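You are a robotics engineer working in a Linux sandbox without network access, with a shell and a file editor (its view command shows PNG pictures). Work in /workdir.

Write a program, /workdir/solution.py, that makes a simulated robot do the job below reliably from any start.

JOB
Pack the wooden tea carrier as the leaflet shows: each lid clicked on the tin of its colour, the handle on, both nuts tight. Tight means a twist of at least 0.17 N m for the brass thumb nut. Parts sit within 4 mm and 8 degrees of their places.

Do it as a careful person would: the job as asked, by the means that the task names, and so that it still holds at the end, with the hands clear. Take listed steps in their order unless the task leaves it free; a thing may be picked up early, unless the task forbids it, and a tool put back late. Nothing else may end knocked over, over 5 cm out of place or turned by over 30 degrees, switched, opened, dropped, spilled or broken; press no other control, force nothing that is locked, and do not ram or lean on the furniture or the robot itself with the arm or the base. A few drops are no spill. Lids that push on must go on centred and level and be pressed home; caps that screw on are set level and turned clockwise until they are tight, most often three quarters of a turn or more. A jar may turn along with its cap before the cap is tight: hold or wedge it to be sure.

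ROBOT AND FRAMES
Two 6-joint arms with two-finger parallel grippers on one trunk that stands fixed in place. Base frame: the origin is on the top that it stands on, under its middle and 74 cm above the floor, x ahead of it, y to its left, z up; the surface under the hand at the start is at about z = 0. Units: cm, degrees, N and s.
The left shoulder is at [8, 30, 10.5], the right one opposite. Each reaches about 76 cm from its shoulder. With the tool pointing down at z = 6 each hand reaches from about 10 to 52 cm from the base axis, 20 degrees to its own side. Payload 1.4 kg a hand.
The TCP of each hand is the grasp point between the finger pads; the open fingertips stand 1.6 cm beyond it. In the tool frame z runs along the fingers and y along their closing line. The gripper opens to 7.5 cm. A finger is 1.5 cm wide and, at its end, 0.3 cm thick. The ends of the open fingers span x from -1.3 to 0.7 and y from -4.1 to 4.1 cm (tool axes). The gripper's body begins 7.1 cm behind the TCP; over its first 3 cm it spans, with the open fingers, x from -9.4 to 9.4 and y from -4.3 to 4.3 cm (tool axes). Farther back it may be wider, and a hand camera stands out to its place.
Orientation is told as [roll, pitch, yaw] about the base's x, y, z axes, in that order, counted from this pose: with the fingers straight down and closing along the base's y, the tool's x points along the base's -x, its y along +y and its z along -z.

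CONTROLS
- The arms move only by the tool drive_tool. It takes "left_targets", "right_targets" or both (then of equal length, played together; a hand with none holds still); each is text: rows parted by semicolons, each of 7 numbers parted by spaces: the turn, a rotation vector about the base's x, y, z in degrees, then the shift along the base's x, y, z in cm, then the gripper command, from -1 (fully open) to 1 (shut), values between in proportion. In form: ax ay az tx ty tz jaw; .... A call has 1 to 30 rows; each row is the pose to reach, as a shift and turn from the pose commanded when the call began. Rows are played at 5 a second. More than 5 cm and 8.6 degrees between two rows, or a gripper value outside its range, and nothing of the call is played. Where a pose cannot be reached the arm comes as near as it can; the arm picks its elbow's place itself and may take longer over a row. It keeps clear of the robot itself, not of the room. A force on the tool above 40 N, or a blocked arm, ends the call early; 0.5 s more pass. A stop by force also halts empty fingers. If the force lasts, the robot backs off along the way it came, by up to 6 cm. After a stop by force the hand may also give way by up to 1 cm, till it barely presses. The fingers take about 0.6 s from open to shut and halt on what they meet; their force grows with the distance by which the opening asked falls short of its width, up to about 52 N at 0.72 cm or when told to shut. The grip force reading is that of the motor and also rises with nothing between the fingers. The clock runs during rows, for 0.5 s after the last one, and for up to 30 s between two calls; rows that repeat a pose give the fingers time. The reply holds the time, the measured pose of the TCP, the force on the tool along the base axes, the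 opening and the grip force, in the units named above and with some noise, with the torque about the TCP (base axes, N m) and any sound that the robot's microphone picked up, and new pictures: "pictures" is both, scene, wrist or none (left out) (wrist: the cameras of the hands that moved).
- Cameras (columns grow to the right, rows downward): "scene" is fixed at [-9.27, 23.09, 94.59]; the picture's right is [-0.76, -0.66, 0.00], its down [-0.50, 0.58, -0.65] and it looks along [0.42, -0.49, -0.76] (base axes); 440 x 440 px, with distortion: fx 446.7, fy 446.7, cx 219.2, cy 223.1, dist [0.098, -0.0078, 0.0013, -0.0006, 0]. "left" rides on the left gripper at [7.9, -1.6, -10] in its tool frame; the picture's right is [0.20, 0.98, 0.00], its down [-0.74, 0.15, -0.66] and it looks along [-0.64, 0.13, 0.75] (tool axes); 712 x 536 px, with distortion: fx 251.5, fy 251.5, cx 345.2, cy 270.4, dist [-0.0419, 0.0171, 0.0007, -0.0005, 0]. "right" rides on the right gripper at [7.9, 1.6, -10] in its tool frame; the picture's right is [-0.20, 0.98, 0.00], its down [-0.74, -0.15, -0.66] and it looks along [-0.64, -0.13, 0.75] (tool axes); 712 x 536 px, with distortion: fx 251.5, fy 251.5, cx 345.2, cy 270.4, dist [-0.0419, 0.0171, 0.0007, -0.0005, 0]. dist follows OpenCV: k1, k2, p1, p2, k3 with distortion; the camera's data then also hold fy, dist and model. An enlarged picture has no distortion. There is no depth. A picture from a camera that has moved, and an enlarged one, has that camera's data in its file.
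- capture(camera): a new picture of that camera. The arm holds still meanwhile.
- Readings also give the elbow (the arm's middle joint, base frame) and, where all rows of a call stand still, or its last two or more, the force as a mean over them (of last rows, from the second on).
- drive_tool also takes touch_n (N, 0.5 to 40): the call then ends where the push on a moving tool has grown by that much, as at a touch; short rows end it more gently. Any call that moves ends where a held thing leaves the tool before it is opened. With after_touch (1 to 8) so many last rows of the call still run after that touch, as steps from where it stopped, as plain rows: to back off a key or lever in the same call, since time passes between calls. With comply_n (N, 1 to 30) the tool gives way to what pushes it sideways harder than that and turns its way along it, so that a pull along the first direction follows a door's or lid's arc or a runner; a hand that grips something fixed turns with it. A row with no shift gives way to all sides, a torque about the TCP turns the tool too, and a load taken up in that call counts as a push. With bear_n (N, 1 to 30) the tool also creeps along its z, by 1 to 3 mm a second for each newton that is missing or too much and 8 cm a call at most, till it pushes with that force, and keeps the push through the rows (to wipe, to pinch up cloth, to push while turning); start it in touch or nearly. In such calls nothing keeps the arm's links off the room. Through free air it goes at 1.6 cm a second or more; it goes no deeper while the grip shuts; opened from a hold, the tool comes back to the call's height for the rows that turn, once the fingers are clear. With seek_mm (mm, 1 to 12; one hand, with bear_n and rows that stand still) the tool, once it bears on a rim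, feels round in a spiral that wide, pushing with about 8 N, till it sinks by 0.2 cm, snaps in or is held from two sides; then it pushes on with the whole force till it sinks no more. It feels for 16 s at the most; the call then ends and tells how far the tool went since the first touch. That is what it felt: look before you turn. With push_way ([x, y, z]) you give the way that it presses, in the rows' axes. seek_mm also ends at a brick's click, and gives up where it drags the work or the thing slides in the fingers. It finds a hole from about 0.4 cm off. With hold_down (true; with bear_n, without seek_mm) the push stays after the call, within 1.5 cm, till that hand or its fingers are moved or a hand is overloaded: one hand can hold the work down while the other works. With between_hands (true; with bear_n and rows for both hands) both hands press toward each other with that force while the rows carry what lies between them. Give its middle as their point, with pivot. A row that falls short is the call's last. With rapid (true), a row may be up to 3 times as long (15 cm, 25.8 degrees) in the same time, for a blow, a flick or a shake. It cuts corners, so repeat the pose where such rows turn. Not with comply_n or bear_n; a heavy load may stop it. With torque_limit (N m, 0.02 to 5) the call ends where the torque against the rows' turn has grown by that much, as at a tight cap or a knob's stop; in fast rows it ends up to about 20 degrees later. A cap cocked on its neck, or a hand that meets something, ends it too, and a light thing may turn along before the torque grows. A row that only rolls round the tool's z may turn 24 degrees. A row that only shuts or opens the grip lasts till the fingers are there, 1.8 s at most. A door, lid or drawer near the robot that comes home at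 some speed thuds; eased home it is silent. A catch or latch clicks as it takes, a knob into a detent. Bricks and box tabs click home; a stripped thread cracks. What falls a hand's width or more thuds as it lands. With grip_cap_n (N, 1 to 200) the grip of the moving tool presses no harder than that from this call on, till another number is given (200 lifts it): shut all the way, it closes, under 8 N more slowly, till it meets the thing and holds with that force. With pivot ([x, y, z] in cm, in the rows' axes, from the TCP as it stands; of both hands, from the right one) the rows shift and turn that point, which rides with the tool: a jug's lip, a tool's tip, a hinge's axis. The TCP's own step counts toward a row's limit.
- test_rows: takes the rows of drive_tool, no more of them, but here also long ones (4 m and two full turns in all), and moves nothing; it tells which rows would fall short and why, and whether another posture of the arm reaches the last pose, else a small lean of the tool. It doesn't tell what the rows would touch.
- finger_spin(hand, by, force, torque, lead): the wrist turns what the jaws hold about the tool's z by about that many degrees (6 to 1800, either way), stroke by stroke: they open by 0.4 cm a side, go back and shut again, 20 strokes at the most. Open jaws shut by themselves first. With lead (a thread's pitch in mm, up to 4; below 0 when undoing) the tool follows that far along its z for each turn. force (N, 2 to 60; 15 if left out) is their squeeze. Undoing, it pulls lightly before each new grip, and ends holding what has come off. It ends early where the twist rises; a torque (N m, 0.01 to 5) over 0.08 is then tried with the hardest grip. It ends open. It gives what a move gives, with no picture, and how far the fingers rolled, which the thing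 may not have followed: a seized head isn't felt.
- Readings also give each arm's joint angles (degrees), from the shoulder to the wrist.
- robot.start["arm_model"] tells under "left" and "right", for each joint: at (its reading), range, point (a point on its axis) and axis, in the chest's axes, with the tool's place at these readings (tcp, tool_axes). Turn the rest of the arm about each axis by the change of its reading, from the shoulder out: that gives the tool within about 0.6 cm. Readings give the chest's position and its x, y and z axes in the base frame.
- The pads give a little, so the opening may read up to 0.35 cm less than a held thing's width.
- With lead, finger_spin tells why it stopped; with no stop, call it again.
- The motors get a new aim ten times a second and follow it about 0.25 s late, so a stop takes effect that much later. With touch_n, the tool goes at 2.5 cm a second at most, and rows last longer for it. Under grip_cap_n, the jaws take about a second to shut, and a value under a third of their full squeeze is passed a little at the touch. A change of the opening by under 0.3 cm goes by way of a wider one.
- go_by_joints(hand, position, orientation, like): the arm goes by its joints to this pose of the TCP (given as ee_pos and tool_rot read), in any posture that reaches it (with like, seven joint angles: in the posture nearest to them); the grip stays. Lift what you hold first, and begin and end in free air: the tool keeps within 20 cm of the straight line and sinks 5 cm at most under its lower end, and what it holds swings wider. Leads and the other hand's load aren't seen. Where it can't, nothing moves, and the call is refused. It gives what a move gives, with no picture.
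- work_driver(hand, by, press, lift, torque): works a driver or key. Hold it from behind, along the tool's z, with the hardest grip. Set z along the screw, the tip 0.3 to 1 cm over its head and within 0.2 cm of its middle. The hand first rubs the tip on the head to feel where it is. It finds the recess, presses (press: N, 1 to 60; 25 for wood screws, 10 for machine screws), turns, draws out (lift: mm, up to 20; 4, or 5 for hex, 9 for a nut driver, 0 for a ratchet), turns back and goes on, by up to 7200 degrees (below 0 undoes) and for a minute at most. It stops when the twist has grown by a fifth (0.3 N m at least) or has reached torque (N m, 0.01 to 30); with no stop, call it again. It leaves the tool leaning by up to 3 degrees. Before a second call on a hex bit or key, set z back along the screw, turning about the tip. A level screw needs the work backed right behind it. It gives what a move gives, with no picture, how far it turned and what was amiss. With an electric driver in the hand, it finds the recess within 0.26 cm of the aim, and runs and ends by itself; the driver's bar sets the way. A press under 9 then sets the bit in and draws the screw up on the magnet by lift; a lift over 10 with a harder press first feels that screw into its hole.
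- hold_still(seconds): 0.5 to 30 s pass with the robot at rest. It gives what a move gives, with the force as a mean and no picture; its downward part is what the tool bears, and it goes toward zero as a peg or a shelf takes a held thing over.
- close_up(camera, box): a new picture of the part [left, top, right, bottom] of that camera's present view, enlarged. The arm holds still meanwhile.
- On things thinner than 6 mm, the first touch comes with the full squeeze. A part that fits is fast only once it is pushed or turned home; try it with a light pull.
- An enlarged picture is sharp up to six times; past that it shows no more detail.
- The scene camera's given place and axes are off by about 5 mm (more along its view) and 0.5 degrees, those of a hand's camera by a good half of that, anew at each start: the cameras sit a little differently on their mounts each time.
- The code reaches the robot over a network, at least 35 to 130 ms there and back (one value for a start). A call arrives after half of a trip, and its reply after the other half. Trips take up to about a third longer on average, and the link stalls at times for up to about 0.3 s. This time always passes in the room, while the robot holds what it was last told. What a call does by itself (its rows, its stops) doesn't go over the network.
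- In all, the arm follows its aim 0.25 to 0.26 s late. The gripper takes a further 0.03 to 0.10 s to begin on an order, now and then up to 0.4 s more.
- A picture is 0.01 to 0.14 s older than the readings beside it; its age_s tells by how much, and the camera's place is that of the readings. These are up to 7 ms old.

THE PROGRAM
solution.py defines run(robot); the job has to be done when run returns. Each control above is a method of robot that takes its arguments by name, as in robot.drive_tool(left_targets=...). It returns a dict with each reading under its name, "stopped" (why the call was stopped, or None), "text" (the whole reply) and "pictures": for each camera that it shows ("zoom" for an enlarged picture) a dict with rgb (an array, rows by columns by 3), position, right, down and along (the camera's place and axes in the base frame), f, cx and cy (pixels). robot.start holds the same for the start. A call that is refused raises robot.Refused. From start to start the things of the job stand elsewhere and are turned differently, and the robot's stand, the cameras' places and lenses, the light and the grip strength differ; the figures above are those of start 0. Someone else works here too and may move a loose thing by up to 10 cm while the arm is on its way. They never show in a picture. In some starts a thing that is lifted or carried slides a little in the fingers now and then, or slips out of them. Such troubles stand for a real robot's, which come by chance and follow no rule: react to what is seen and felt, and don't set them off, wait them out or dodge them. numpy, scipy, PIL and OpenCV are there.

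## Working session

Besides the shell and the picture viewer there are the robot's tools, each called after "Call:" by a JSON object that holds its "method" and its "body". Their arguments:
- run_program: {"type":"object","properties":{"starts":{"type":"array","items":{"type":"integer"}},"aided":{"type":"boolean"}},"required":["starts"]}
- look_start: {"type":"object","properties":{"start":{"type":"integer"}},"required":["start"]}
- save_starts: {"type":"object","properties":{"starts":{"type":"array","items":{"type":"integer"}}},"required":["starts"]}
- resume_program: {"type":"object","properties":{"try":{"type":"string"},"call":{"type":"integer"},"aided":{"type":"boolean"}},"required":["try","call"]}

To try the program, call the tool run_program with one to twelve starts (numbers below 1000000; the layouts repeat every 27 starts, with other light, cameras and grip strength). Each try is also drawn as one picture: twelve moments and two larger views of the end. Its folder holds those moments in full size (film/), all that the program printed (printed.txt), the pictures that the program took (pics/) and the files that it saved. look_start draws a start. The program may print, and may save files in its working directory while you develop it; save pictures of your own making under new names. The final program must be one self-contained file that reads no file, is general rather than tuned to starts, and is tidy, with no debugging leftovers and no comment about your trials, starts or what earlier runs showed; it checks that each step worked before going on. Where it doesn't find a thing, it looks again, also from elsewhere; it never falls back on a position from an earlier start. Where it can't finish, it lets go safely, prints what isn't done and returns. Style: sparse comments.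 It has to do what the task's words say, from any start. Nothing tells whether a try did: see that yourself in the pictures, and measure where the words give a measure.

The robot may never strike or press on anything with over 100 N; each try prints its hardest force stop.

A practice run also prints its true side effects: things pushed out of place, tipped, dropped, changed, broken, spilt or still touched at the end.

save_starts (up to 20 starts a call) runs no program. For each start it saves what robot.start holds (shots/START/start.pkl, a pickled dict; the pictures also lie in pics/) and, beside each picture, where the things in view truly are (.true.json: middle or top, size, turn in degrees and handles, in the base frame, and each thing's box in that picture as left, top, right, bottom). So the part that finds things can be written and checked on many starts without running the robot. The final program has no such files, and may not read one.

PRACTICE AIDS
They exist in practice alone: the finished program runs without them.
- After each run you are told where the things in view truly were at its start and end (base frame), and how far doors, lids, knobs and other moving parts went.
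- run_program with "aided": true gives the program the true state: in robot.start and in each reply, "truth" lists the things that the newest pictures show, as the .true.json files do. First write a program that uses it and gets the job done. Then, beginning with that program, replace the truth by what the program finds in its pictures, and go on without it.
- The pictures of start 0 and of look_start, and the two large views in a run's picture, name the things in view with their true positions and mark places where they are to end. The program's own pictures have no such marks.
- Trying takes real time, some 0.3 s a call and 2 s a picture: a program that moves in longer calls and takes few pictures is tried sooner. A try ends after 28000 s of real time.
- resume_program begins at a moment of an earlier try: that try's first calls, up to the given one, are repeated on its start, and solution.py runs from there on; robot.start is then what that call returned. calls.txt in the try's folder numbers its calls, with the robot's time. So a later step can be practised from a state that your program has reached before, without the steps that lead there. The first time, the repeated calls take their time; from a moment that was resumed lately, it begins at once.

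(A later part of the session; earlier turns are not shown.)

```bash
cd /workdir && wc -l src/*.py && ls && cat build.py && cat exp8.py
```

```text
  223 src/a_kin.py
  203 src/b_view.py
  148 src/c_shapes.py
  132 src/d_cal.py
  282 src/e_find.py
  179 src/f_plan.py
  117 src/g_scene.py
  121 src/h_arm.py
  217 src/i_job.py
  413 src/j_job.py
 2035 total
base0.py
build.py
carfit.pkl
crop.py
dev.py
devtail.py
ed.py
exp1.py
exp2.py
exp3.py
exp4.py
exp5.py
exp6.py
exp7.py
exp8.py
fall.py
kin.py
kin2.py
lay.py
lg.py
mont.py
nt.sh
off.py
pics
prof.py
runs
shots
solution.py
src
src_old
src_v1
st.py
start0
sv.py
t1.py
t10.py
t11.py
t12.py
t13.py
t14.py
t15.py
t16.py
t17.py
t18.py
t19.py
t2.py
t20.py
t21.py
t22.py
t23.py
t24.py
t25.py
t26.py
t27.py
t28.py
t29.py
t3.py
t30.py
t31.py
t32.py
t33.py
t34.py
t35.py
t36.py
t37.py
t4.py
t5.py
t6.py
t7.py
t8.py
t9.py
v
vis0.py
import glob, sys, pickle, zlib, base64
src = "".join(open(f).read() for f in sorted(glob.glob("/workdir/src/*.py")))
args = sys.argv[1:]
if args[:1] == ["final"]:
    src = "".join(l for l in src.splitlines(True) if "#DBG" not in l)
else:
    if args[:1] == ["resume"]:
        c = pickle.load(open(args[1] + "/ckpt.pkl", "rb"))[int(args[2])]; args = args[3:]
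        print("resume at call", c["call"], "done", c["done"])
        src += "\n\nimport zlib, base64, pickle\nSAVED = pickle.loads(zlib.decompress(base64.b64decode(%r)))\n" % base64.b64encode(zlib.compress(pickle.dumps(c)))
        src += "\n\ndef run(robot):\n    job = restore(robot, SAVED)\n    job.pack()\n    job.retire()\n"
    for f in args:
        src += "\n\n" + open(f).read()
    src += open("/workdir/devtail.py").read()
compile(src, "solution.py", "exec")
open("/workdir/solution.py", "w").write(src)

import ast, builtins, dis, types, collections
code = compile(src, "solution.py", "exec"); ns = {"__name__": "x"}; exec(code, ns); used = collections.Counter()
def walk(c):
    for i in dis.get_instructions(c):
        if i.opname in ("LOAD_GLOBAL", "LOAD_NAME"): used[i.argval] += 1
        if i.opname == "LOAD_GLOBAL" and i.argval not in ns and not hasattr(builtins, i.argval): print("UNDEFINED", i.argval, c.co_name)
    for k in c.co_consts:
        if isinstance(k, types.CodeType): walk(k)
walk(code)
tree = ast.parse(src); known = {n.name for n in ast.walk(tree) if isinstance(n, ast.FunctionDef)}
known |= {n.attr for n in ast.walk(tree) if isinstance(n, ast.Attribute) and isinstance(n.ctx, ast.Store)}
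known |= {n.id for n in ast.walk(tree) if isinstance(n, ast.Name) and isinstance(n.ctx, ast.Store)}
for n in ast.walk(tree):
    if isinstance(n, ast.Attribute) and n.attr not in known:
        base = n.value.id if isinstance(n.value, ast.Name) else n.value.attr if isinstance(n.value, ast.Attribute) else ""
        if base in ("self", "arm", "scene", "kind", "thing", "cal", "view", "planner", "job", "held"): print("UNKNOWN", base, n.attr, n.lineno)
if args[:1] == ["final"]:
    attrs = {n.attr for n in ast.walk(tree) if isinstance(n, ast.Attribute) and isinstance(n.ctx, ast.Load)}
    print("unused:", [k for k in ns if not used[k] and not k.startswith("__") and k != "run"],
          [n.name for c in tree.body if isinstance(c, ast.ClassDef) for n in c.body if isinstance(n, ast.FunctionDef) and n.name not in attrs and n.name[0] != "_"])
# practice only: lets go of chosen things on the way, to rehearse the recovery
DROPS = {"infuser": [0.5], "glass": [0.4, None, 0.5], "tin": [0.3, None, 0.5], "lid": [0.4, 0.6, 0.5], "nut": [0.4, 0.5]}
_place, _travel, _fetch = Job.place, Looker.travel, Mover.fetch


def fetch(self, thing, seat):
    self.doom = None
    _fetch(self, thing, seat)
    if thing.last is None and DROPS.get(thing.kind.name):
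        self.doom = DROPS[thing.kind.name].pop(0)


def travel(self, q):
    share = getattr(self, "doom", None)
    if share is None or not self.held:
        return _travel(self, q)
    self.doom, arm, thing = None, self.arm, self.held
    planner = self.planner(); up = self.way_up(planner); path, _ = planner.cross(up[-1], np.array(q, float))
    T = forward(path, self.scene.cal.errors)
    if share <= 1:
        out = CARRIER.distance(apply(inverse(self.scene.cal.carrier), T[:, :3, 3] * [1, 1, 0] + Z)) > 7
        n = max(2, int(np.logical_and.accumulate(out).sum() * share))
    else:
        n = max(2, int(len(path) * (share - 1)) - 1)
    self.move((up, SLOW), (path[1:n], CARRY))
    rows = rows_for(forward(path[n - 1:n + 3]), arm.read, -1.0)
    arm.take(arm.robot.drive_tool(right_targets=rows))
    arm.shut(20); self.held = None; thing.lose(arm.tool[:2, 3])
    note("DROPPED", thing.name, arm.tool[:3, 3])
    raise Mishap("dropped on purpose")


Mover.fetch, Looker.travel = fetch, travel
```

```bash
cd /workdir && cat src/j_job.py
```

```text
# ---------------------------------------------------------------- picking up and setting down

LEANS = (0, 6, 12, 18, 24, 30, 36, 42, 48, -8, -16)
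RELEASE_GAP, PICK_GAP = 0.35, 0.75


class Mover(Looker):
    def plan_pick(self, thing, grip, without=()):
        """The best pose for this grip on the thing: its cost, the pose and the path up from it."""
        picker = self.planner([thing, *without], thing.kind.width + 2 * PICK_GAP)
        picker.load = apply(inverse(grip), thing.shape.skin())
        return picker.choose(spun(thing.place, thing.kind.yaws) @ grip, 1.5)

    def easiest_pick(self, thing, without=()):
        """The best pick for setting the thing down elsewhere; a fallen one is to get upright by it."""
        kind = thing.kind
        if thing.fallen():
            grips = [(release_for(kind, grip)[0], grip) for grip in righting_grips(kind, thing.place)]
        else:
            grips = [(abs(lean) / 24, grip_for(kind, lean, along))
                     for lean in LEANS for along in ((0,) if kind.circle else (-2.8, 0, 2.8))]
        picks = [(cost, self.plan_pick(thing, grip, without)) for cost, grip in grips]
        if thing.fallen(): note("   righting", np.array([c for c, _ in picks]), np.array([p[0] for _, p in picks]))  #DBG
        return min(picks, key=lambda pick: pick[0] + pick[1][0])[1]

    def plan_put(self, thing, grip, target):
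        below = [other for other in self.scene.things if other.seat is not None
                 and other.shape.distance(apply(inverse(self.scene.pose_of(other)), target[:3, 3])) < 0.1]
        putter = self.planner([thing, *below], thing.kind.width + 2 * RELEASE_GAP)
        putter.load = apply(inverse(grip), thing.shape.skin())
        roll = 35 if thing.kind.name == "nut" and target[2, 3] > HOVER / 2 else 113
        return putter.choose(spun(target, thing.kind.yaws) @ grip, thing.kind.rim, roll)

    def fetch(self, thing, seat):
        """Picks the thing up in a grip that also suits its seat, by way of a better spot on the table if need be."""
        kind, target = thing.kind, self.scene.cal.carrier @ seat
        puts = {lean: self.plan_put(thing, grip_for(kind, lean), target)[0] + abs(lean) / 12
                for lean in (LEANS if kind.leans else (0,))}
        if not np.isfinite(min(puts.values())):
            raise Mishap(f"the place of the {thing.name} can't be reached")
        staged = False
        for _ in range(5):
            easiest = self.easiest_pick(thing)
            if easiest[2] is None:
                self.unblock(thing)
                easiest = self.easiest_pick(thing)
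            if not thing.fallen():
                picks = {lean: self.plan_pick(thing, grip_for(kind, lean)) for lean in puts}
                lean = min(puts, key=lambda lean: picks[lean][0] + puts[lean])
                note("fetch", thing.name, "picks", np.array([p[0] for p in picks.values()]), "puts", np.array(list(puts.values())), lean, round(easiest[0], 2))  #DBG
                if staged or picks[lean][0] + puts[lean] < easiest[0] + min(puts.values()) + 3:
                    return self.pick(thing, picks[lean])
                staged = True
            self.pick(thing, easiest)
            self.set_down()
        raise Mishap(f"the {thing.name} doesn't get upright")

    def unblock(self, thing):
        """Sets aside a neighbour that keeps the hand from the thing."""
        for other in sorted(self.scene.loose(), key=lambda other: norm(other.place[:2, 3] - thing.place[:2, 3]))[1:5]:
            if self.easiest_pick(thing, [other])[2] is not None and self.set_aside(other):
                return

    def set_aside(self, thing, keep_clear=()):
        plan = self.easiest_pick(thing)
        if plan[2] is not None:
            keep_clear = [(thing.shape, thing.place), *keep_clear]
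            self.pick(thing, plan)
            self.set_down(keep_clear)
        return plan[2] is not None

    def descend(self, path, height):
        heights = forward(path, self.scene.cal.errors)[:, 2, 3]
        self.move((path[heights >= min(height, heights[-1])][::-1], SLOW))

    def close_on(self, T, pad, width, force, name):
        """Takes the open fingers the last bit of the way to T and shuts them."""
        if not self.creep(shifted(T, 0.3 * Z), 10):
            raise Mishap(f"the fingers met something at the {name}")
        self.arm.settle(T, pad[None], 0.1)
        self.arm.shut(force)
        note("   shut", self.arm.width, self.arm.reply["right_grip_force"], difference(self.arm.tool, T))  #DBG
        if abs(self.arm.width - width + 0.15) > 0.5:
            self.arm.open(width + 2 * PICK_GAP)
            raise Mishap(f"the {name} wasn't gripped")

    def pick(self, thing, plan):
        kind, (_, T, path) = thing.kind, plan
        if path is None:
            raise Mishap(f"the {thing.name} can't be reached")
        grip = inverse(thing.place) @ T
        note("pick", thing.name, thing.place[:2, 3], "cost", round(_, 2), "q", path[0].round(), path[-1].round())  #DBG
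        self.arm.jaw = jaw_for(kind.width + 2 * PICK_GAP)
        self.travel(path[-1])
        self.locate(thing)
        self.descend(path, apply(thing.place, thing.shape.skin())[:, 2].max() + 2.8)
        self.locate(thing)
        self.close_on(thing.place @ grip, kind.pad, kind.width, kind.force, thing.name)
        grip = inverse(self.arm.tool) @ thing.place
        self.held, self.grip = thing, shifted(grip, -apply(grip, grip_for(kind, 0)[:3, 3])[1] * Y)

    def tool_for(self, target):
        """The tool's pose that has the held thing at the target with the least turn."""
        now = self.arm.tool @ self.grip
        R = aligning(now[:3, 2], target[:3, 2]) @ now[:3, :3]
        if not self.held.kind.circle:
            R = turn(2, (heading(target[:3, 0]) - heading(R[:, 0]) + 90) % 180 - 90) @ R
        return pose(target[:3, 3], R) @ inverse(self.grip)

    def height_over(self, target):
        return (self.arm.tool @ self.grip - target)[2, 3]

    def approach(self, target, height):
        """Brings the held thing to about this height above the target."""
        thing = self.held
        for look in (True, False):
            cost, T, path = self.plan_put(thing, inverse(self.grip), target())
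            if path is None:
                raise Mishap(f"the {thing.name} can't be put in place in this grip")
            note("put", thing.name, "cost", round(cost, 2), "q", path[0].round(), path[-1].round())  #DBG
            if look or abs(path[-1] - self.arm.q).max() > 4:
                self.travel(path[-1])
            if look:
                view = self.arm.look()
                self.track_grip(view)
                if self.track_carrier(view) is None:
                    self.find_carrier()
        self.descend(path, T[2, 3] + height)

    def free_spot(self, thing, rest, keep_clear):
        """A roomy place on the table that the arm reaches well; a thing laid on its side is to point at the arm."""
        places = np.array(list(itertools.product(range(22, 46, 3), range(-85, 60, 6), range(0, 360, 15))), float)
        places = places[thing.shape is not BAR or abs(np.sin(np.radians(places[:, 2]))) < 0.8].reshape(-1, 3)
        radius, azimuth, yaw = places.T
        spots = pose(ARM_AXIS * [1, 1, 0] + radius[:, None] * (turn(2, azimuth) @ X), turn(2, azimuth + yaw)) @ rest
        obstacles = [*self.scene.obstacles([thing]), *self.scene.clutter, *keep_clear]
        room = gaps_to(apply(spots, thing.shape.skin()[::3]), obstacles, 6.0)
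        cost = norm(spots[:, :2, 3] - self.arm.tool[:2, 3]) / 60 + abs(radius - 28) / 10 - room
        cost += 1.5 * np.cos(np.radians(yaw)) * (tilt(rest) > 85)
        planner, tools = self.planner(width=thing.kind.width + 2 * RELEASE_GAP), spots @ inverse(self.grip)
        best = np.argsort(cost)
        best = best[((room > 1.5) & planner.solve(tools)[1])[best]][:200]
        _, T, path = planner.choose(tools[best], thing.kind.rim, bias=cost[best] - cost.min())
        note("set down", round(tilt(rest)), rest[:3, 3], len(best), round(_, 2))  #DBG
        if path is None:
            raise Mishap(f"there is no room to set the {thing.name} down")
        return T @ self.grip

    def set_down(self, keep_clear=()):
        thing = self.held
        rest = release_for(thing.kind, inverse(self.grip))[1]
        spot = self.free_spot(thing, rest, keep_clear)
        self.approach(lambda: spot, 2.0)
        self.track_grip(self.arm.look())
        self.move((self.arm.line(self.tool_for(shifted(spot, 1.2 * Z))), SLOW))
        self.creep(self.tool_for(shifted(spot, -0.3 * Z)), 6, 0.4)
        T = self.arm.tool @ self.grip
        thing.place = carrier_pose([*T[:2, 3], heading(T[:3, 0])])
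        self.held = None
        if tilt(rest):
            thing.lose(T[:2, 3])
        self.withdraw([thing])
        if thing.place is None and not self.find(thing):
            raise Mishap(f"the {thing.name} wasn't found")

    def withdraw(self, without):
        if self.arm.jaw == 1:
            self.arm.open(self.arm.width + 0.15 + 2 * RELEASE_GAP)
        self.move((self.way_up(self.planner(without)), SLOW))


# ---------------------------------------------------------------- the job

AIMS = np.r_[np.zeros((3, 3)), 0.07 * ring(4), 0.14 * ring(6)]
TIGHT = 0.36  # N m as read; joint friction may make up about 0.08 of it
NEAREST_POCKET = 12.0


class Job(Mover):
    def make_room(self):
        """Turns the carrier a little outward if a pocket is too near the arm, and frees the handle if it lies close by."""
        scene = self.scene

        def nearest(T):
            return norm(apply(T, np.c_[CARRIER.pockets[:, :2], np.zeros(len(CARRIER.pockets))])[:, :2] - ARM_AXIS[:2]).min()

        near, far = sorted((T[:3, 3] for _, T in posts(scene.cal.carrier)), key=lambda post: norm(post - ARM_AXIS))
        if nearest(scene.cal.carrier) < NEAREST_POCKET:
            angle = min(np.arange(-12, 12.1), key=lambda a: abs(nearest(turned_about(scene.cal.carrier, far, turn(2, a))) - 13.5))
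            goal = [(CARRIER, turned_about(scene.cal.carrier, far, turn(2, angle)))]
            for thing in scene.loose():
                if gaps_to(apply(thing.place, thing.shape.skin())[None], goal)[0] < 1.2:
                    self.set_aside(thing, goal)
            self.drag(near, far, angle)
        for bar in scene.of("handle"):
            middle = apply(bar.place, np.outer([-5, 0, 5], X) + Z) if bar.place is not None else None
            if middle is not None and gaps_to(middle[None], [(CARRIER, scene.cal.carrier)], 6)[0] < 5:
                self.set_aside(bar)

    def drag(self, post, pivot, angle):
        """Slides the empty carrier round the pivot by one of its posts."""
        arm, width = self.arm, 2 * POST.radius
        planner = self.planner(width=width + 3)
        planner.obstacles = [(shape, T) for shape, T in planner.obstacles if shape is not POST or norm(T[:3, 3] - post) > 1]
        _, T, path = planner.choose(hand_pose(post + 8 * Z, np.arange(0, 360, 7.5)), 1.5, roll=100)
        if path is None:
            raise Mishap("the carrier can't be reached")
        note("drag", post, angle, path[0].round(), path[-1].round())  #DBG
        arm.jaw = jaw_for(width + 3)
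        self.travel(path[-1])
        self.track_carrier(arm.look())
        self.descend(path, 9.5)
        self.close_on(T, np.zeros(3), width, 20, "post")
        self.move((arm.joints(turned_about(arm.tool, pivot, turn(2, np.linspace(0, angle, 6)[1:]))), 0.4))
        T = turned_about(self.scene.cal.carrier, pivot, turn(2, angle))
        self.scene.cal = self.scene.cal.moved([*T[:2, 3], heading(T[:3, 0])])
        arm.open(width + 3)
        self.move((arm.line(shifted(arm.tool, (HOVER - arm.tool[2, 3]) * Z)), SLOW))
        self.find_carrier()

    def sight(self, seat):
        """The seat's pose as seen now, together with the held thing."""
        view = self.arm.look()
        if not self.track_grip(view):
            raise Mishap(f"the {self.held.name} isn't seen in the fingers")
        carrier = self.track_carrier(view)
        if carrier is None:
            raise Mishap("the carrier isn't where it was")
        return carrier @ seat

    def aims(self, seat):
        """Holds the thing just above its seat, again and again with a slightly different aim."""
        kind = self.held.kind
        self.approach(lambda: self.scene.cal.carrier @ seat, kind.rim + 0.8)
        planned = self.grip
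        for offset in AIMS:
            target = self.sight(seat)
            if norm(difference(self.grip, planned)[3:]) > 8:
                raise Mishap(f"the {self.held.name} has swung in the fingers")
            points = apply(self.grip, np.zeros((1, 3)) if kind.circle else np.outer([-POST_X, POST_X], X))
            self.arm.settle(shifted(self.tool_for(target), offset + (kind.rim + 0.2) * Z), points, 0.05)
            yield target
        raise Mishap(f"the {self.held.name} didn't go into place")

    def lower(self, target, floor, stride, until):
        """Lowers the held thing in short steps, at most to this height over the target; returns the way commanded."""
        start = asked = self.height_over(target)
        while asked > floor + 0.01 and not until(self.height_over(target) - asked):
            drop = min(stride, asked - floor)
            self.lift(-drop, 0.4)
            asked -= drop
            note("   lower", round(asked, 2), (self.arm.tool @ self.grip - target)[:3, 3], self.arm.force)  #DBG
        return start - asked

    def insert(self, seat):
        depth = 0.75 if self.held.kind.circle else 0.3  # from this height it slides home by its own weight
        for target in self.aims(seat):
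            drop = self.lower(target, 0.05, 0.55, lambda lag: lag > 0.3 or self.arm.force[2] > 7)
            if self.height_over(target) < depth:
                target = self.sight(seat)
                note("   inserted", (self.arm.tool @ self.grip - target)[:3, 3], round(tilt(self.arm.tool @ self.grip), 1))  #DBG
                if self.height_over(target) < depth + 0.2 and tilt(self.arm.tool @ self.grip) < MOST_EASE + 2:
                    return
            self.lift(drop)

    def cap(self, seat):
        arm = self.arm
        arm.snapped = False
        for target in self.aims(seat):
            drop = self.lower(target, 0.3, 0.55, lambda lag: lag > 0.3)
            drop += self.lower(target, -0.6, 0.2, lambda lag: arm.snapped or arm.force[2] > 18)
            if arm.snapped:
                self.lift(-0.15)
                return self.lift(0.3)
            self.lift(drop)

    def start_nut(self, seat):
        """Sets the nut on its stud and turns it until a light pull finds it held."""
        arm = self.arm
        for target in self.aims(seat):
            drop = self.lower(target, 0.55, 0.4, lambda lag: False)
            drop += self.lower(target, 0.0, 0.15, lambda lag: arm.force[2] > 4 or lag > 0.25)
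            self.move((arm.swing((arm.tool @ self.grip)[:3, 3], -60), CARRY))
            height = self.height_over(target)
            self.lift(0.45)
            note("   pull", round(height, 2), round(self.height_over(target) - height, 2), arm.force)  #DBG
            if self.height_over(target) - height < 0.2 and arm.force[2] < -3:
                return self.lift(-0.3)
            self.move((arm.swing((arm.tool @ self.grip)[:3, 3], 60), CARRY))
            self.lift(drop - 0.45)

    def tighten(self, nut):
        """Turns the started nut down, stroke by stroke, until it bears the twist."""
        arm, kind, turns = self.arm, nut.kind, 0
        grip = shifted(grip_for(kind, 0), 0.2 * Z)
        while turns < 10:
            arm.open(kind.width + 1.1)
            self.move(([arm.q, *arm.swing(self.scene.pose_of(nut)[:3, 3], 260)], FAST))
            self.track_carrier(arm.look())
            target = self.scene.pose_of(nut)
            yaw = heading((inverse(target) @ arm.tool @ inverse(grip))[:3, 0])
            arm.settle(spun(target, yaw) @ grip, kind.pad[None], 0.08)
            arm.shut(kind.force)
            if abs(arm.width - kind.width + 0.15) > 0.4:
                raise Mishap("the nut wasn't gripped")
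            start = arm.tool
            tight = self.stroke(target[:3, 3])
            turns += (heading(start[:3, 0]) - heading(arm.tool[:3, 0]) + 20) % 360 / 360 - 20 / 360
            note("   stroke", round(turns, 2), apply(arm.tool, kind.pad) - target[:3, 3], arm.force, arm.torque, arm.width)  #DBG
            if tight:
                return
        raise Mishap("the nut doesn't get tight")

    def stroke(self, centre):
        """Turns the nut as far as the wrist goes, in small steps once it resists; True if it is tight."""
        arm = self.arm
        for _ in range(40):
            resists = arm.stopped or arm.torque[2] > 0.14
            path = arm.swing(centre, -3, 114) if resists else arm.swing(centre, -260)
            if len(path) < (1 if resists else 3):
                break
            if resists:
                self.move((path, 1.0), rest=3)
                note("      twist", arm.q[5].round(), arm.torque, arm.force)  #DBG
                if arm.torque[2] > TIGHT:
                    return True
            else:
                self.move((path, CARRY), torque_limit=0.12)
        return False

    def place(self, thing, seat):
        if thing.seat is None:
            self.fetch(thing, seat)
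            {"lid": self.cap, "nut": self.start_nut}.get(thing.kind.name, self.insert)(seat)
            thing.place, thing.seat, self.held = None, seat, None
        if thing.kind.name == "nut":
            self.tighten(thing)
        self.withdraw([thing])
        if not self.seated(thing):
            raise Mishap(f"the {thing.name} doesn't sit in its place")
        thing.done = True

    def recover(self, thing):
        """After a mishap: frees the hand and makes sure where the thing is."""
        if self.held:
            self.set_down()
        self.withdraw([thing])
        if thing and thing.seat is not None:
            seat = thing.seat
            thing.lose(self.scene.pose_of(thing)[:2, 3])
            if not self.find(thing):
                thing.seat = seat

    def next_step(self, kind):
        """The thing and seat of this kind to do next: tight seats near the arm first, and near things."""
        scene = self.scene

        def cost(step):
            thing, seat = step
            near = 70 if thing.place is None else norm(thing.place[:2, 3] - ARM_AXIS[:2])
            return norm((scene.cal.carrier @ seat)[:2, 3] - ARM_AXIS[:2]) + near / 10 + 5 * thing.mishaps

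        return min(((t, seat) for t in scene.of(kind) if not t.done for seat in scene.free_seats(t)), key=cost, default=None)

    def attempt(self, action, thing=None):
        """Runs one step on an up-to-date scene; after a mishap it recovers and returns False."""
        for count in range(4):
            try:
                if count:
                    self.recover(thing)
                    return False
                for lost in self.scene.missing():
                    if not self.find(lost):
                        lost.mishaps += 2
                        raise Mishap(f"the {lost.name} wasn't found")
                action()
                return True
            except Mishap as mishap:
                print(mishap)
                note("MISHAP", mishap)  #DBG
        raise Mishap("the hand can't get free")

    def pack(self):
        any(self.attempt(self.make_room) for _ in range(4))
        for kind in ("infuser", "glass", "tin", "lid", "handle", "nut"):
            while step := self.next_step(kind):
                checkpoint(self)  #DBG
                step[0].mishaps += not self.attempt(lambda: self.place(*step), step[0])
                if max(thing.mishaps for thing in self.scene.things) > 5:
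                    raise Mishap("too many tries have failed")
        checkpoint(self)  #DBG

    def retire(self):
        """Lets go of whatever is still held, once it rests on something, and raises the hand clear."""
        if self.held:
            self.creep(shifted(self.arm.tool, -(self.arm.tool @ self.grip)[2, 3] * Z), 6)
            self.held = None
        self.withdraw([])
        next(self.views_from(looks_at(self.scene.cal.carrier[:2, 3])), None)


def run(robot):
    job = Job(robot)
    for steps in ((job.survey, job.pack), (job.retire,)):
        try:
            for step in steps:
                step()
        except (Mishap, robot.Refused) as trouble:
            print(trouble)
    left = [thing.name for thing in job.scene.things if not thing.done]
    print("not done: " + ", ".join(left) if left else "the carrier is packed")
```

```bash
cd /workdir && cat src/i_job.py src/h_arm.py src/g_scene.py
```

```text
# ---------------------------------------------------------------- getting about and looking

FAST, CARRY, SLOW = 3.8, 2.8, 1.6
NEAR_LOOKS = [(azimuth, -20, 104, 86, 90, 0) for azimuth in (-95, -60, -25, 12, 50)]
FAR_LOOKS = [(azimuth, 10, 68, 86, 90, 0) for azimuth in (35, 5, -25, -55)]
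HIGH_LOOKS = [(-50, 15, 64, 86, 55, 100), (-10, 12, 68, 86, 60, 100), (25, 12, 68, 86, 70, 105),
              (25, 12, 68, 86, 120, -100), (-15, 12, 68, 86, 115, -105), (-50, 12, 68, 86, 115, -105)]
MORE_LOOKS = [(azimuth, -5, 86, 86, 90, 0) for azimuth in (40, 15, -10, -40, -70, -100)]


def looks_at(place):
    """Raised postures from which the hand camera sees this place on the table from different sides."""
    azimuth, radius = heading(place - ARM_AXIS[:2]), norm(place - ARM_AXIS[:2])
    for swing, q5, q6, back in ((0, 90, 0, 12), (-25, 70, -75, 2), (25, 110, 75, 2), (12, 90, 0, 20), (-12, 90, 0, 4)):
        q2 = np.interp(radius - back, (8, 20, 30, 42), (-36, -14, 6, 26))
        yield np.clip(azimuth + swing, -100, 55), q2, 81 - q2, 86, q5, q6


class Looker:
    """Moves the hand safely and keeps the scene up to date. The grip is the held thing's pose in the tool's frame."""

    def __init__(self, robot):
        self.scene = Scene()
        self.arm = Arm(robot, self.scene)
        self.held, self.grip = None, None

    def planner(self, without=(), width=None):
        load = apply(self.grip, self.held.shape.skin()) if self.held else np.zeros((0, 3))
        return Planner(self.scene, self.arm, [self.held, *without], width or self.arm.width, load)

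    def move(self, *legs, **options):
        self.arm.follow(*legs, **options)
        if self.held and self.arm.width < self.held.kind.width - 1.6:
            thing, self.held = self.held, None
            thing.lose(self.arm.tool[:2, 3])
            raise Mishap(f"the {thing.name} slipped out")
        if self.arm.stopped and not {"touch_n", "torque_limit"} & set(options):
            raise Mishap(f"the arm was stopped ({self.arm.stopped})")

    def lift(self, height, pace=0.5):
        self.move((self.arm.line(shifted(self.arm.tool, height * Z)), pace), rest=0)

    def creep(self, T, touch, step=1.0):
        """Moves straight to T unless something is in the way. Friction alone may stop the arm, so it tries again."""
        for _ in range(6):
            before = self.arm.read[:3, 3]
            self.move((self.arm.line(T), step), touch_n=touch)
            if not self.arm.stopped:
                return True
            if norm(self.arm.read[:3, 3] - before) < 0.08:
                if touch > 11:
                    break
                touch += 4
        return False

    def way_up(self, planner):
        tool = self.arm.tool
        if tool[2, 3] > HOVER - 1:
            return self.arm.q[None]
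        path = planner.rise(tool)[0]
        return self.arm.line(shifted(tool, (HOVER - tool[2, 3]) * Z)) if path is None else path[1:]

    def travel(self, q):
        """Goes up to the cruising height, then over to q."""
        planner = self.planner()
        up = self.way_up(planner)
        path, gap = planner.cross(up[-1], np.array(q, float))
        note("   cross gap", round(gap, 2))  #DBG
        if gap < min(0.5, planner.clearance(up[-1:])[0] - 0.1):
            raise Mishap("the way isn't clear")
        self.move((up, SLOW), (path[1:], CARRY if self.held else FAST))

    def views_from(self, postures):
        for q in postures:
            if self.planner().clearance(np.array([q], float))[0] > 2.5:
                self.travel(q)
                yield self.arm.look()

    def survey(self):
        """Looks over the table, calibrates the arm on the carrier and finds the things."""
        arm, scene = self.arm, self.scene
        self.move(([arm.q + [0, -3, -14, (86 - arm.q[3]) / 2, 0, 0]], SLOW))
        views, cal = [], None
        for postures in (NEAR_LOOKS + FAR_LOOKS, MORE_LOOKS):
            for q in postures:
                self.move(([q], FAST))
                views.append(arm.look())
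            cal, leaflet = calibrate(views), None
            if cal and (leaflet := find_leaflets([view.place(cal.errors) for view in views[2:]])):
                break
        if not leaflet:
            raise Mishap(f"the {'leaflet' if cal else 'carrier'} wasn't found")
        scene.cal, scene.walls = cal, [(leaflet, pose())]
        for view in self.views_from(HIGH_LOOKS):
            views.append(view)
            self.track_carrier(view)
        scene.walls = [(find_leaflets([view.place(cal.errors) for view in views][2:]) or leaflet, pose())]
        scene.search(views)
        if scene.missing():
            views += self.views_from(MORE_LOOKS)
            scene.search(views)
        scene.bound(views)
        note("survey", scene.cal.state, leaflet.point, leaflet.normal, np.array(scene.walls[0][0].openings).ravel(), len(views), [t.name for t in scene.missing()])  #DBG

    def in_front(self, view):
        return self.scene.parts([self.held]) + ([(self.held.shape, view.tool @ self.grip)] if self.held else [])

    def track_carrier(self, view):
        """The carrier's pose as this view has it, or None if it isn't there; it also improves the calibration."""
        cal = self.scene.cal
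        cal.loosen(0.03, 0.05)
        fit = cal.match(view, self.in_front(view))
        note("   carrier", view.number, round(fit.support, 2), fit.count, difference(fit.pose, cal.carrier), np.sqrt(np.diag(fit.cov)))  #DBG
        if fit.support < 0.55 or fit.count < 50:
            return None if fit.support < 0.4 and fit.expected > 70 else cal.carrier
        relative = inverse(view.camera) @ fit.pose
        cal.learn(view, fit)
        return view.place(cal.errors).camera @ relative

    def find_carrier(self):
        """Finds the carrier anew after it has been moved."""
        scene, views = self.scene, []
        known, last = scene.cal, scene.cal.state[-3:]
        for view in self.views_from(looks_at(last[:2])):
            views.append(view)
            guess = guess_board(views, CARRIER, dark_wood)
            guess[2] = last[2] + (guess[2] - last[2] + 90) % 180 - 90
            for place in (last, guess):
                scene.cal = known.moved(place)
                fit = scene.cal.match(view, self.in_front(view), seeds=8)
                note("   refind", view.number, place, round(fit.support, 2), fit.count, difference(fit.pose, scene.cal.carrier))  #DBG
                if fit.support > 0.7 and fit.count > 120:
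                    return scene.cal.learn(view, fit)
                scene.cal = known
        raise Mishap("the carrier wasn't found")

    def locate(self, thing):
        """Looks where a loose thing is now, and whether its neighbours still stand where they did."""
        scene = self.scene
        for _ in range(2):
            view, T = self.arm.look(), thing.place
            for _ in range(3):
                before = T
                support, T, _, vote = examine([view], thing.kind, T, scene.blockers([thing]))
                note("   locate", view.number, thing.name, round(support, 2), difference(T, thing.place), "vote", round(vote, 2))  #DBG
                if norm(difference(T, before)[:2]) < 0.15:
                    break
            if support > 0.4:
                thing.place = T
                if vote < -0.2 and thing.last is not None:
                    thing.place = thing.shape.reversed(T)
                    raise Mishap(f"the {thing.name} is the other way round")
                break
        gone = [] if support > 0.4 else [thing]
        for other in scene.loose():
            blockers = scene.solids([other]) + [(CARRIER, scene.cal.carrier)]
            if (not gone and 0 < norm(other.place[:2, 3] - thing.place[:2, 3]) < 20
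                    and share_seen(view, other.shape, other.place, blockers) > 0.9):
                support = examine([view], other.kind, other.place, blockers, 0.5)[0]
                note("      near", other.name, round(support, 2))  #DBG
                gone += [other] * bool(support < 0.25)
        for other in gone:
            other.lose(other.place[:2, 3])
            raise Mishap(f"the {other.name} isn't where it was")

    def track_grip(self, view):
        """Measures how the held thing sits in the fingers; it may have slid or swung."""
        thing, axes = self.held, np.kron(np.eye(2), view.tool[:3, :3])
        cov = axes @ spread(0.25, 0.12, 0.25, 0.7, 2.5, 0.01 if thing.kind.circle else 1) @ axes.T
        blockers = [(CARRIER, self.scene.cal.carrier)] + posts(self.scene.cal.carrier)

        def fit_from(swing, slide):
            T = view.tool @ shifted(turned_about(self.grip, thing.kind.pad, turn(1, swing)), slide)
            lever = np.eye(6)
            lever[:3, 3:] = np.radians(np.cross(np.eye(3), T[:3, 3] - apply(view.tool, thing.kind.pad))).T
            return Fit([view], thing.shape, T, lever @ cov @ lever.T, 0.4, blockers)

        fit = fit_from(0, 0)
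        note("   grip", view.number, round(fit.support, 2), fit.count, axes.T @ difference(fit.pose, view.tool @ self.grip))  #DBG
        if fit.support < 0.75:
            slides = 0.55 * np.array([0 * Z, Z, -Z, X, -X, 2 * Z])
            swings = range(-12, 13, 6) if fit.support > 0.5 else range(-42, 43, 7)
            best = max((fit_from(swing, slide) for swing in swings for slide in slides), key=lambda other: other.support)
            note("   regrip", round(best.support, 2), best.count, axes.T @ difference(best.pose, view.tool @ self.grip))  #DBG
            fit = best if best.support > fit.support + 0.1 else fit
        if fit.support > 0.45:
            self.grip = inverse(view.tool) @ fit.pose
        return fit.support > 0.45

    def find(self, thing):
        """Looks for a lost thing, first around where it was last known to be, then all over the table."""
        sweeps = [(postures, TABLE) for postures in (MORE_LOOKS[3:], MORE_LOOKS[:3], FAR_LOOKS, NEAR_LOOKS, HIGH_LOOKS)]
        if thing.last is not None:
            near = list(looks_at(thing.last))
            sweeps[:0] = [(postures, (thing.last - 18, thing.last + 18)) for postures in (near[:3], near[2:])]
        for postures, area in sweeps:
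            views = list(self.views_from(postures))
            if len(views) > 1:
                self.scene.search_fallen(views, thing, area)
            if thing.place is not None:
                return True
        return False

    def seated(self, thing):
        """Whether the thing is seen in its seat, from where the hand is or from elsewhere."""
        scene = self.scene
        for view in itertools.chain([self.arm.look()], self.views_from(looks_at(scene.pose_of(thing)[:2, 3]))):
            carrier = self.track_carrier(view)
            T = (scene.cal.carrier if carrier is None else carrier) @ thing.seat
            blockers = scene.solids([thing]) + [(CARRIER, scene.cal.carrier)]
            fit = Fit([view], thing.shape, T, spread(.15, .15, .3, 1.5, 1.5, .3), 0.3, blockers)
            note("   seated", view.number, round(fit.support, 2), fit.count, difference(fit.pose, T))  #DBG
            if fit.support > 0.5 and fit.count > 25 and abs(fit.pose - T)[:3, 3].max() < 0.33 and tilt(fit.pose) < 4:
                return True
        return False


# ---------------------------------------------------------------- moving

class Mishap(Exception):
    """A step went wrong and may be tried again."""


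def jaw_for(width):
    return 1 - 2 * min(width / FULL_OPENING, 1)


def rows_for(poses, origin, jaw):
    steps = [difference(T, origin) for T in poses]
    return ";".join(" ".join(f"{x:.3f}" for x in (*step[3:], *step[:3], jaw)) for step in steps)


class Arm:
    def __init__(self, robot, scene):
        self.robot, self.scene = robot, scene
        model = robot.start["arm_model"]["right"]
        tool = pose(np.add(model["tcp"], robot.start["chest position"]), np.transpose(model["tool_axes"]))
        self.mount = inverse(tool) @ camera_pose(robot.start["pictures"]["right"])
        self.jaw, self.snapped = -1.0, False
        self.take(robot.start)

    def take(self, reply):
        R = Rotation.from_euler("xyz", reply["right_tool_rot"], degrees=True).as_matrix()
        self.read = pose(reply["right_ee_pos"], R @ DOWN)
        self.q = nominal_joints(self.read)
        self.width, self.stopped = reply["right_grip_width"], reply.get("stopped")
        self.force, self.torque = np.array(reply["right_force"]), np.array(reply["right_wrist_torque"])
        self.snapped |= "snap" in reply.get("text", "")
        self.reply = reply  #DBG

    @property
    def tool(self):
        return forward(self.q, self.scene.cal.errors)

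    def joints(self, T):
        errors = self.scene.cal.errors
        return np.clip(joints_for(eased(T, errors)[0], errors), JOINT_LOW, JOINT_HIGH)

    def drive(self, poses, **options):
        """Plays poses of the readings' frame; each is sent as a step from where the tool is read to be."""
        origin = self.read
        for part in np.array_split(poses, (len(poses) + 29) // 30):
            self.take(self.robot.drive_tool(right_targets=rows_for(part, origin, self.jaw), **options))
            if self.stopped:
                break
            origin = part[-1]

    def reaches(self, path, width):
        """Whether the controller would let the hand down along this path, with a little to spare."""
        poses = forward(np.r_[np.linspace(self.q, path[0], 5)[1:], path[::-4][::-1]])
        poses = shifted(poses, 0.3 * unit(ARM_AXIS - poses[:, :3, 3]))
        return "body" not in self.robot.test_rows(right_targets=rows_for(poses, self.read, jaw_for(width)))["text"]

    def follow(self, *legs, rest=1, **options):
        """Moves through legs of (joint path, cm a row), easing into and out of each."""
        poses, q = [], self.q
        for path, step in legs:
            path = np.vstack([q, path])
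            knots = np.arange(len(path))
            fine = np.linspace(0, knots[-1], 8 * len(path) + 30)
            Q = np.array([np.interp(fine, knots, column) for column in path.T]).T
            T = forward(Q)
            turns = norm(rotvec(T[1:, :3, :3] @ np.swapaxes(T[:-1, :3, :3], 1, 2)))
            along = np.r_[0, np.cumsum(np.maximum(norm(np.diff(T[:, :3, 3], axis=0)), turns / 2.1) + 1e-9)]
            count = int(1.3 * along[-1] / step) + 1
            pace = np.minimum(1, np.minimum(np.arange(count) + 1, count - np.arange(count)) / 2.5)
            while along[-1] * pace.max() / pace.sum() > step:
                pace = np.insert(pace, len(pace) // 2, pace.max())
            marks = along[-1] * np.cumsum(pace) / pace.sum()
            poses += list(forward(np.array([np.interp(marks, along, column) for column in Q.T]).T))
            q = path[-1]
        self.drive(poses + poses[-1:] * rest, **options)

    def line(self, T):
        """The joint path of a straight move to T."""
        now = self.tool
        gap = difference(T, now)
        return self.joints(np.array([nudged(now, gap * s) for s in np.linspace(0, 1, int(norm(gap[:3])) + 2)[1:]]))

    def swing(self, centre, angle, roll=103):
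        """The joint path that turns the tool about the upright through centre, as far as the wrist rolls."""
        angles = np.linspace(0, angle, int(abs(angle) / 4) + 2)[1:]
        q = self.joints(shifted(turned_about(self.tool, centre, turn(2, angles)), THREAD * angles[:, None] / 360 * Z))
        return q[np.logical_and.accumulate(-np.sign(angle) * q[:, 5] < roll)]

    def step(self, shift, pace=1.0):
        self.follow((self.line(shifted(self.tool, shift)), pace), rest=0)

    def settle(self, T, points, tolerance):
        """Nudges the tool to T until the points that ride with it are in place; the joints stick and slip."""
        goal = forward(self.joints(T), self.scene.cal.errors)
        T = shifted(goal, (apply(T, points) - apply(goal, points)).mean(0))
        for _ in range(7):
            gaps = apply(T, points) - apply(self.tool, points)
            gap = gaps.mean(0)
            note("      settle", gap, round(norm(difference(T, self.tool)[3:]), 1))  #DBG
            if norm(difference(T, self.tool)[3:]) > 0.7 or norm((gaps - gap)[:, :2]).max() > tolerance:
                self.follow((self.line(T), 1.0), rest=0)
            elif norm(gap[:2]) > tolerance or abs(gap[2]) > 0.1:
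                self.step(gap)
            else:
                break
            if self.stopped or norm(self.force) > 12:
                break

    def open(self, width):
        self.jaw = jaw_for(width)
        self.drive([self.read])

    def shut(self, force):
        self.jaw = 1.0
        self.drive([self.read], grip_cap_n=force)

    def look(self):
        picture = self.robot.capture(camera="right")["pictures"]["right"]
        return View(picture, self.mount, self.width).place(self.scene.cal.errors)


# ---------------------------------------------------------------- what is where

class Thing:
    def __init__(self, kind, colour):
        self.kind, self.shape, self.colour = KINDS[kind], KINDS[kind].shape, colour
        self.name = f"{colour} {kind}" if kind in ("tin", "lid") else kind
        self.place, self.seat, self.last, self.done, self.mishaps = None, None, None, False, 0

    def fallen(self):
        return tilt(self.place) > 8

    def lose(self, near):
        self.place, self.seat, self.last = None, None, np.array(near)


class Scene:
    """The things of the job. A loose one has a place on the table, a packed one a seat in the carrier's frame."""

    def __init__(self):
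        self.cal = Calibration()
        self.things = [Thing(kind, colour) for kind, colours in (
            ("tin", TIN_SEATS), ("lid", TIN_SEATS), ("glass", ["yellow"] * len(SEATS["glass"])),
            ("infuser", ["black"]), ("handle", [None]), ("nut", ["yellow"] * 2)) for colour in colours]
        self.walls, self.clutter = [], []

    def of(self, kind):
        return [thing for thing in self.things if thing.kind.name == kind]

    def pose_of(self, thing):
        return thing.place if thing.seat is None else self.cal.carrier @ thing.seat

    def parts(self, without=()):
        return [(t.shape, self.pose_of(t)) for t in self.things if t not in without and self.pose_of(t) is not None]

    def solids(self, without=()):
        return self.parts(without) + posts(self.cal.carrier)

    def obstacles(self, without=()):
        return self.solids(without) + [(CARRIER, self.cal.carrier)] + FIXTURES + self.walls

    def blockers(self, without=()):
        return [(shape, T) for shape, T in self.solids(without) if shape is not GLASS] + [(CARRIER, self.cal.carrier)]

    def free_seats(self, thing):
        seats = [pose((*spot, thing.kind.level)) for spot in SEATS.get(thing.kind.name) or [TIN_SEATS[thing.colour]]]
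        taken = [other.seat[:2, 3] for other in self.of(thing.kind.name) if other.seat is not None and other is not thing]
        return [seat for seat in seats if all(norm(seat[:2, 3] - spot) > 1 for spot in taken)]

    def loose(self):
        return [thing for thing in self.things if thing.seat is None and thing.place is not None]

    def missing(self):
        return [thing for thing in self.things if self.pose_of(thing) is None]

    def taken(self):
        return self.solids() + [(CARRIER, self.cal.carrier)] + FIXTURES + self.walls[:1]

    def standing_spots(self, views, kind, area, count):
        if not kind.circle:
            return [carrier_pose(guess_board(views, BAR, light_wood, self.taken()))]
        P = ring_peaks(views, Grid(*area, 0.2), *kind.circle)
        P = P[gaps_to(P[:, None] + 0.6 * Z, self.taken()) > 0.7 * min(kind.shape.radius, 2)] if len(P) else P
        return [pose(p) for p in P[:count]]

    def claim(self, things, support, T, colour):
        """Gives a place that was found to one of these things, if one fits."""
        thing = next((t for t in things if t.place is None and t.colour == colour), None)
        note("   cand", things[0].kind.name, T[:3, 3], round(tilt(T)), round(heading(T[:3, 2])), round(support, 2), colour)  #DBG
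        if thing and support > 0.6 and gaps_to(apply(T, [[thing.shape.height / 2 * Z]]), self.solids())[0] > 0.5:
            thing.place = T
            for wall, _ in self.walls[1:2]:
                wall.point[1] = min(wall.point[1], apply(T, thing.shape.skin())[:, 1].min() - 6)

    def search(self, views):
        """Gives places to the missing things that stand in the views."""
        for kind in KINDS.values():
            if things := [thing for thing in self.missing() if thing.kind is kind]:
                finds = [examine(views, kind, T, self.blockers())
                         for T in self.standing_spots(views, kind, TABLE, 2 * len(things) + 4)]
                for support, T, colour, _ in sorted(finds, key=lambda find: -find[0]):
                    self.claim(things, support, T, colour)

    def floor(self, grid):
        """The heights on which a falling part would land; what stands out counts as a little slimmer than it is."""
        P = apply(inverse(self.cal.carrier), grid.points)
        pocket = np.min([norm(P[..., :2] - (x, y)) - r for x, y, r in CARRIER.pockets], 0) < 0.4
        heights = (CARRIER.distance(P + Z) < -0.3) * np.where(pocket, POCKET_FLOOR, DECK)
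        for shape, T in self.solids():
            near = norm(grid.points[..., :2] - T[:2, 3]) < shape.reach
            for z in np.arange(0.6, T[2, 3] + shape.reach, 0.3):
                inside = shape.distance(apply(inverse(T), grid.points[near] + z * Z)) < -0.4
                heights[near] = np.maximum(heights[near], inside * (z + 0.55))
        return heights

    def search_fallen(self, views, thing, area):
        """Gives a place to a thing that may stand, lie, lean on something or be upside down."""
        kind, shape, blockers = thing.kind, thing.shape, self.blockers()
        starts = self.standing_spots(views, kind, area, 3)
        if kind.circle:
            grid = Grid(*area, 0.35)
            peaks = Outlines(views, shape).peaks(grid, self.floor(grid))
            starts = (S for T in itertools.chain(starts, peaks) for S in (T, shape.reversed(T))
                      if colour_name(np.concatenate([tints(view, kind, S) for view in views]), kind) == thing.colour)
        fits = [Fit(views, shape, T, spread(.4, .4, .4, 6, 6, 6), 0.6, blockers) for T in itertools.islice(starts, 14)]
        for fit in sorted(fits, key=lambda fit: -fit.support):
            if thing.place is None and fit.support > 0.45:
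                support, T, colour, vote = examine(views, kind, shape.settled(fit.pose), blockers)
                note("   joint", round(fit.support, 2), fit.pose[:3, 3], round(tilt(fit.pose)), "vote", round(vote, 2))  #DBG
                self.claim([thing], support, shape.reversed(T) if vote < 0 else T, colour)

    def bound(self, views):
        """Takes the room as free only a little beyond the things, and notes what else lies on the table."""
        right = min(T[1, 3] for _, T in self.solids())
        self.walls[1:] = [(Wall((0, right - 9.5, 0), Y), pose())]
        self.clutter = [(Clutter(views, self.solids() + [(CARRIER, self.cal.carrier)]), pose())]
```

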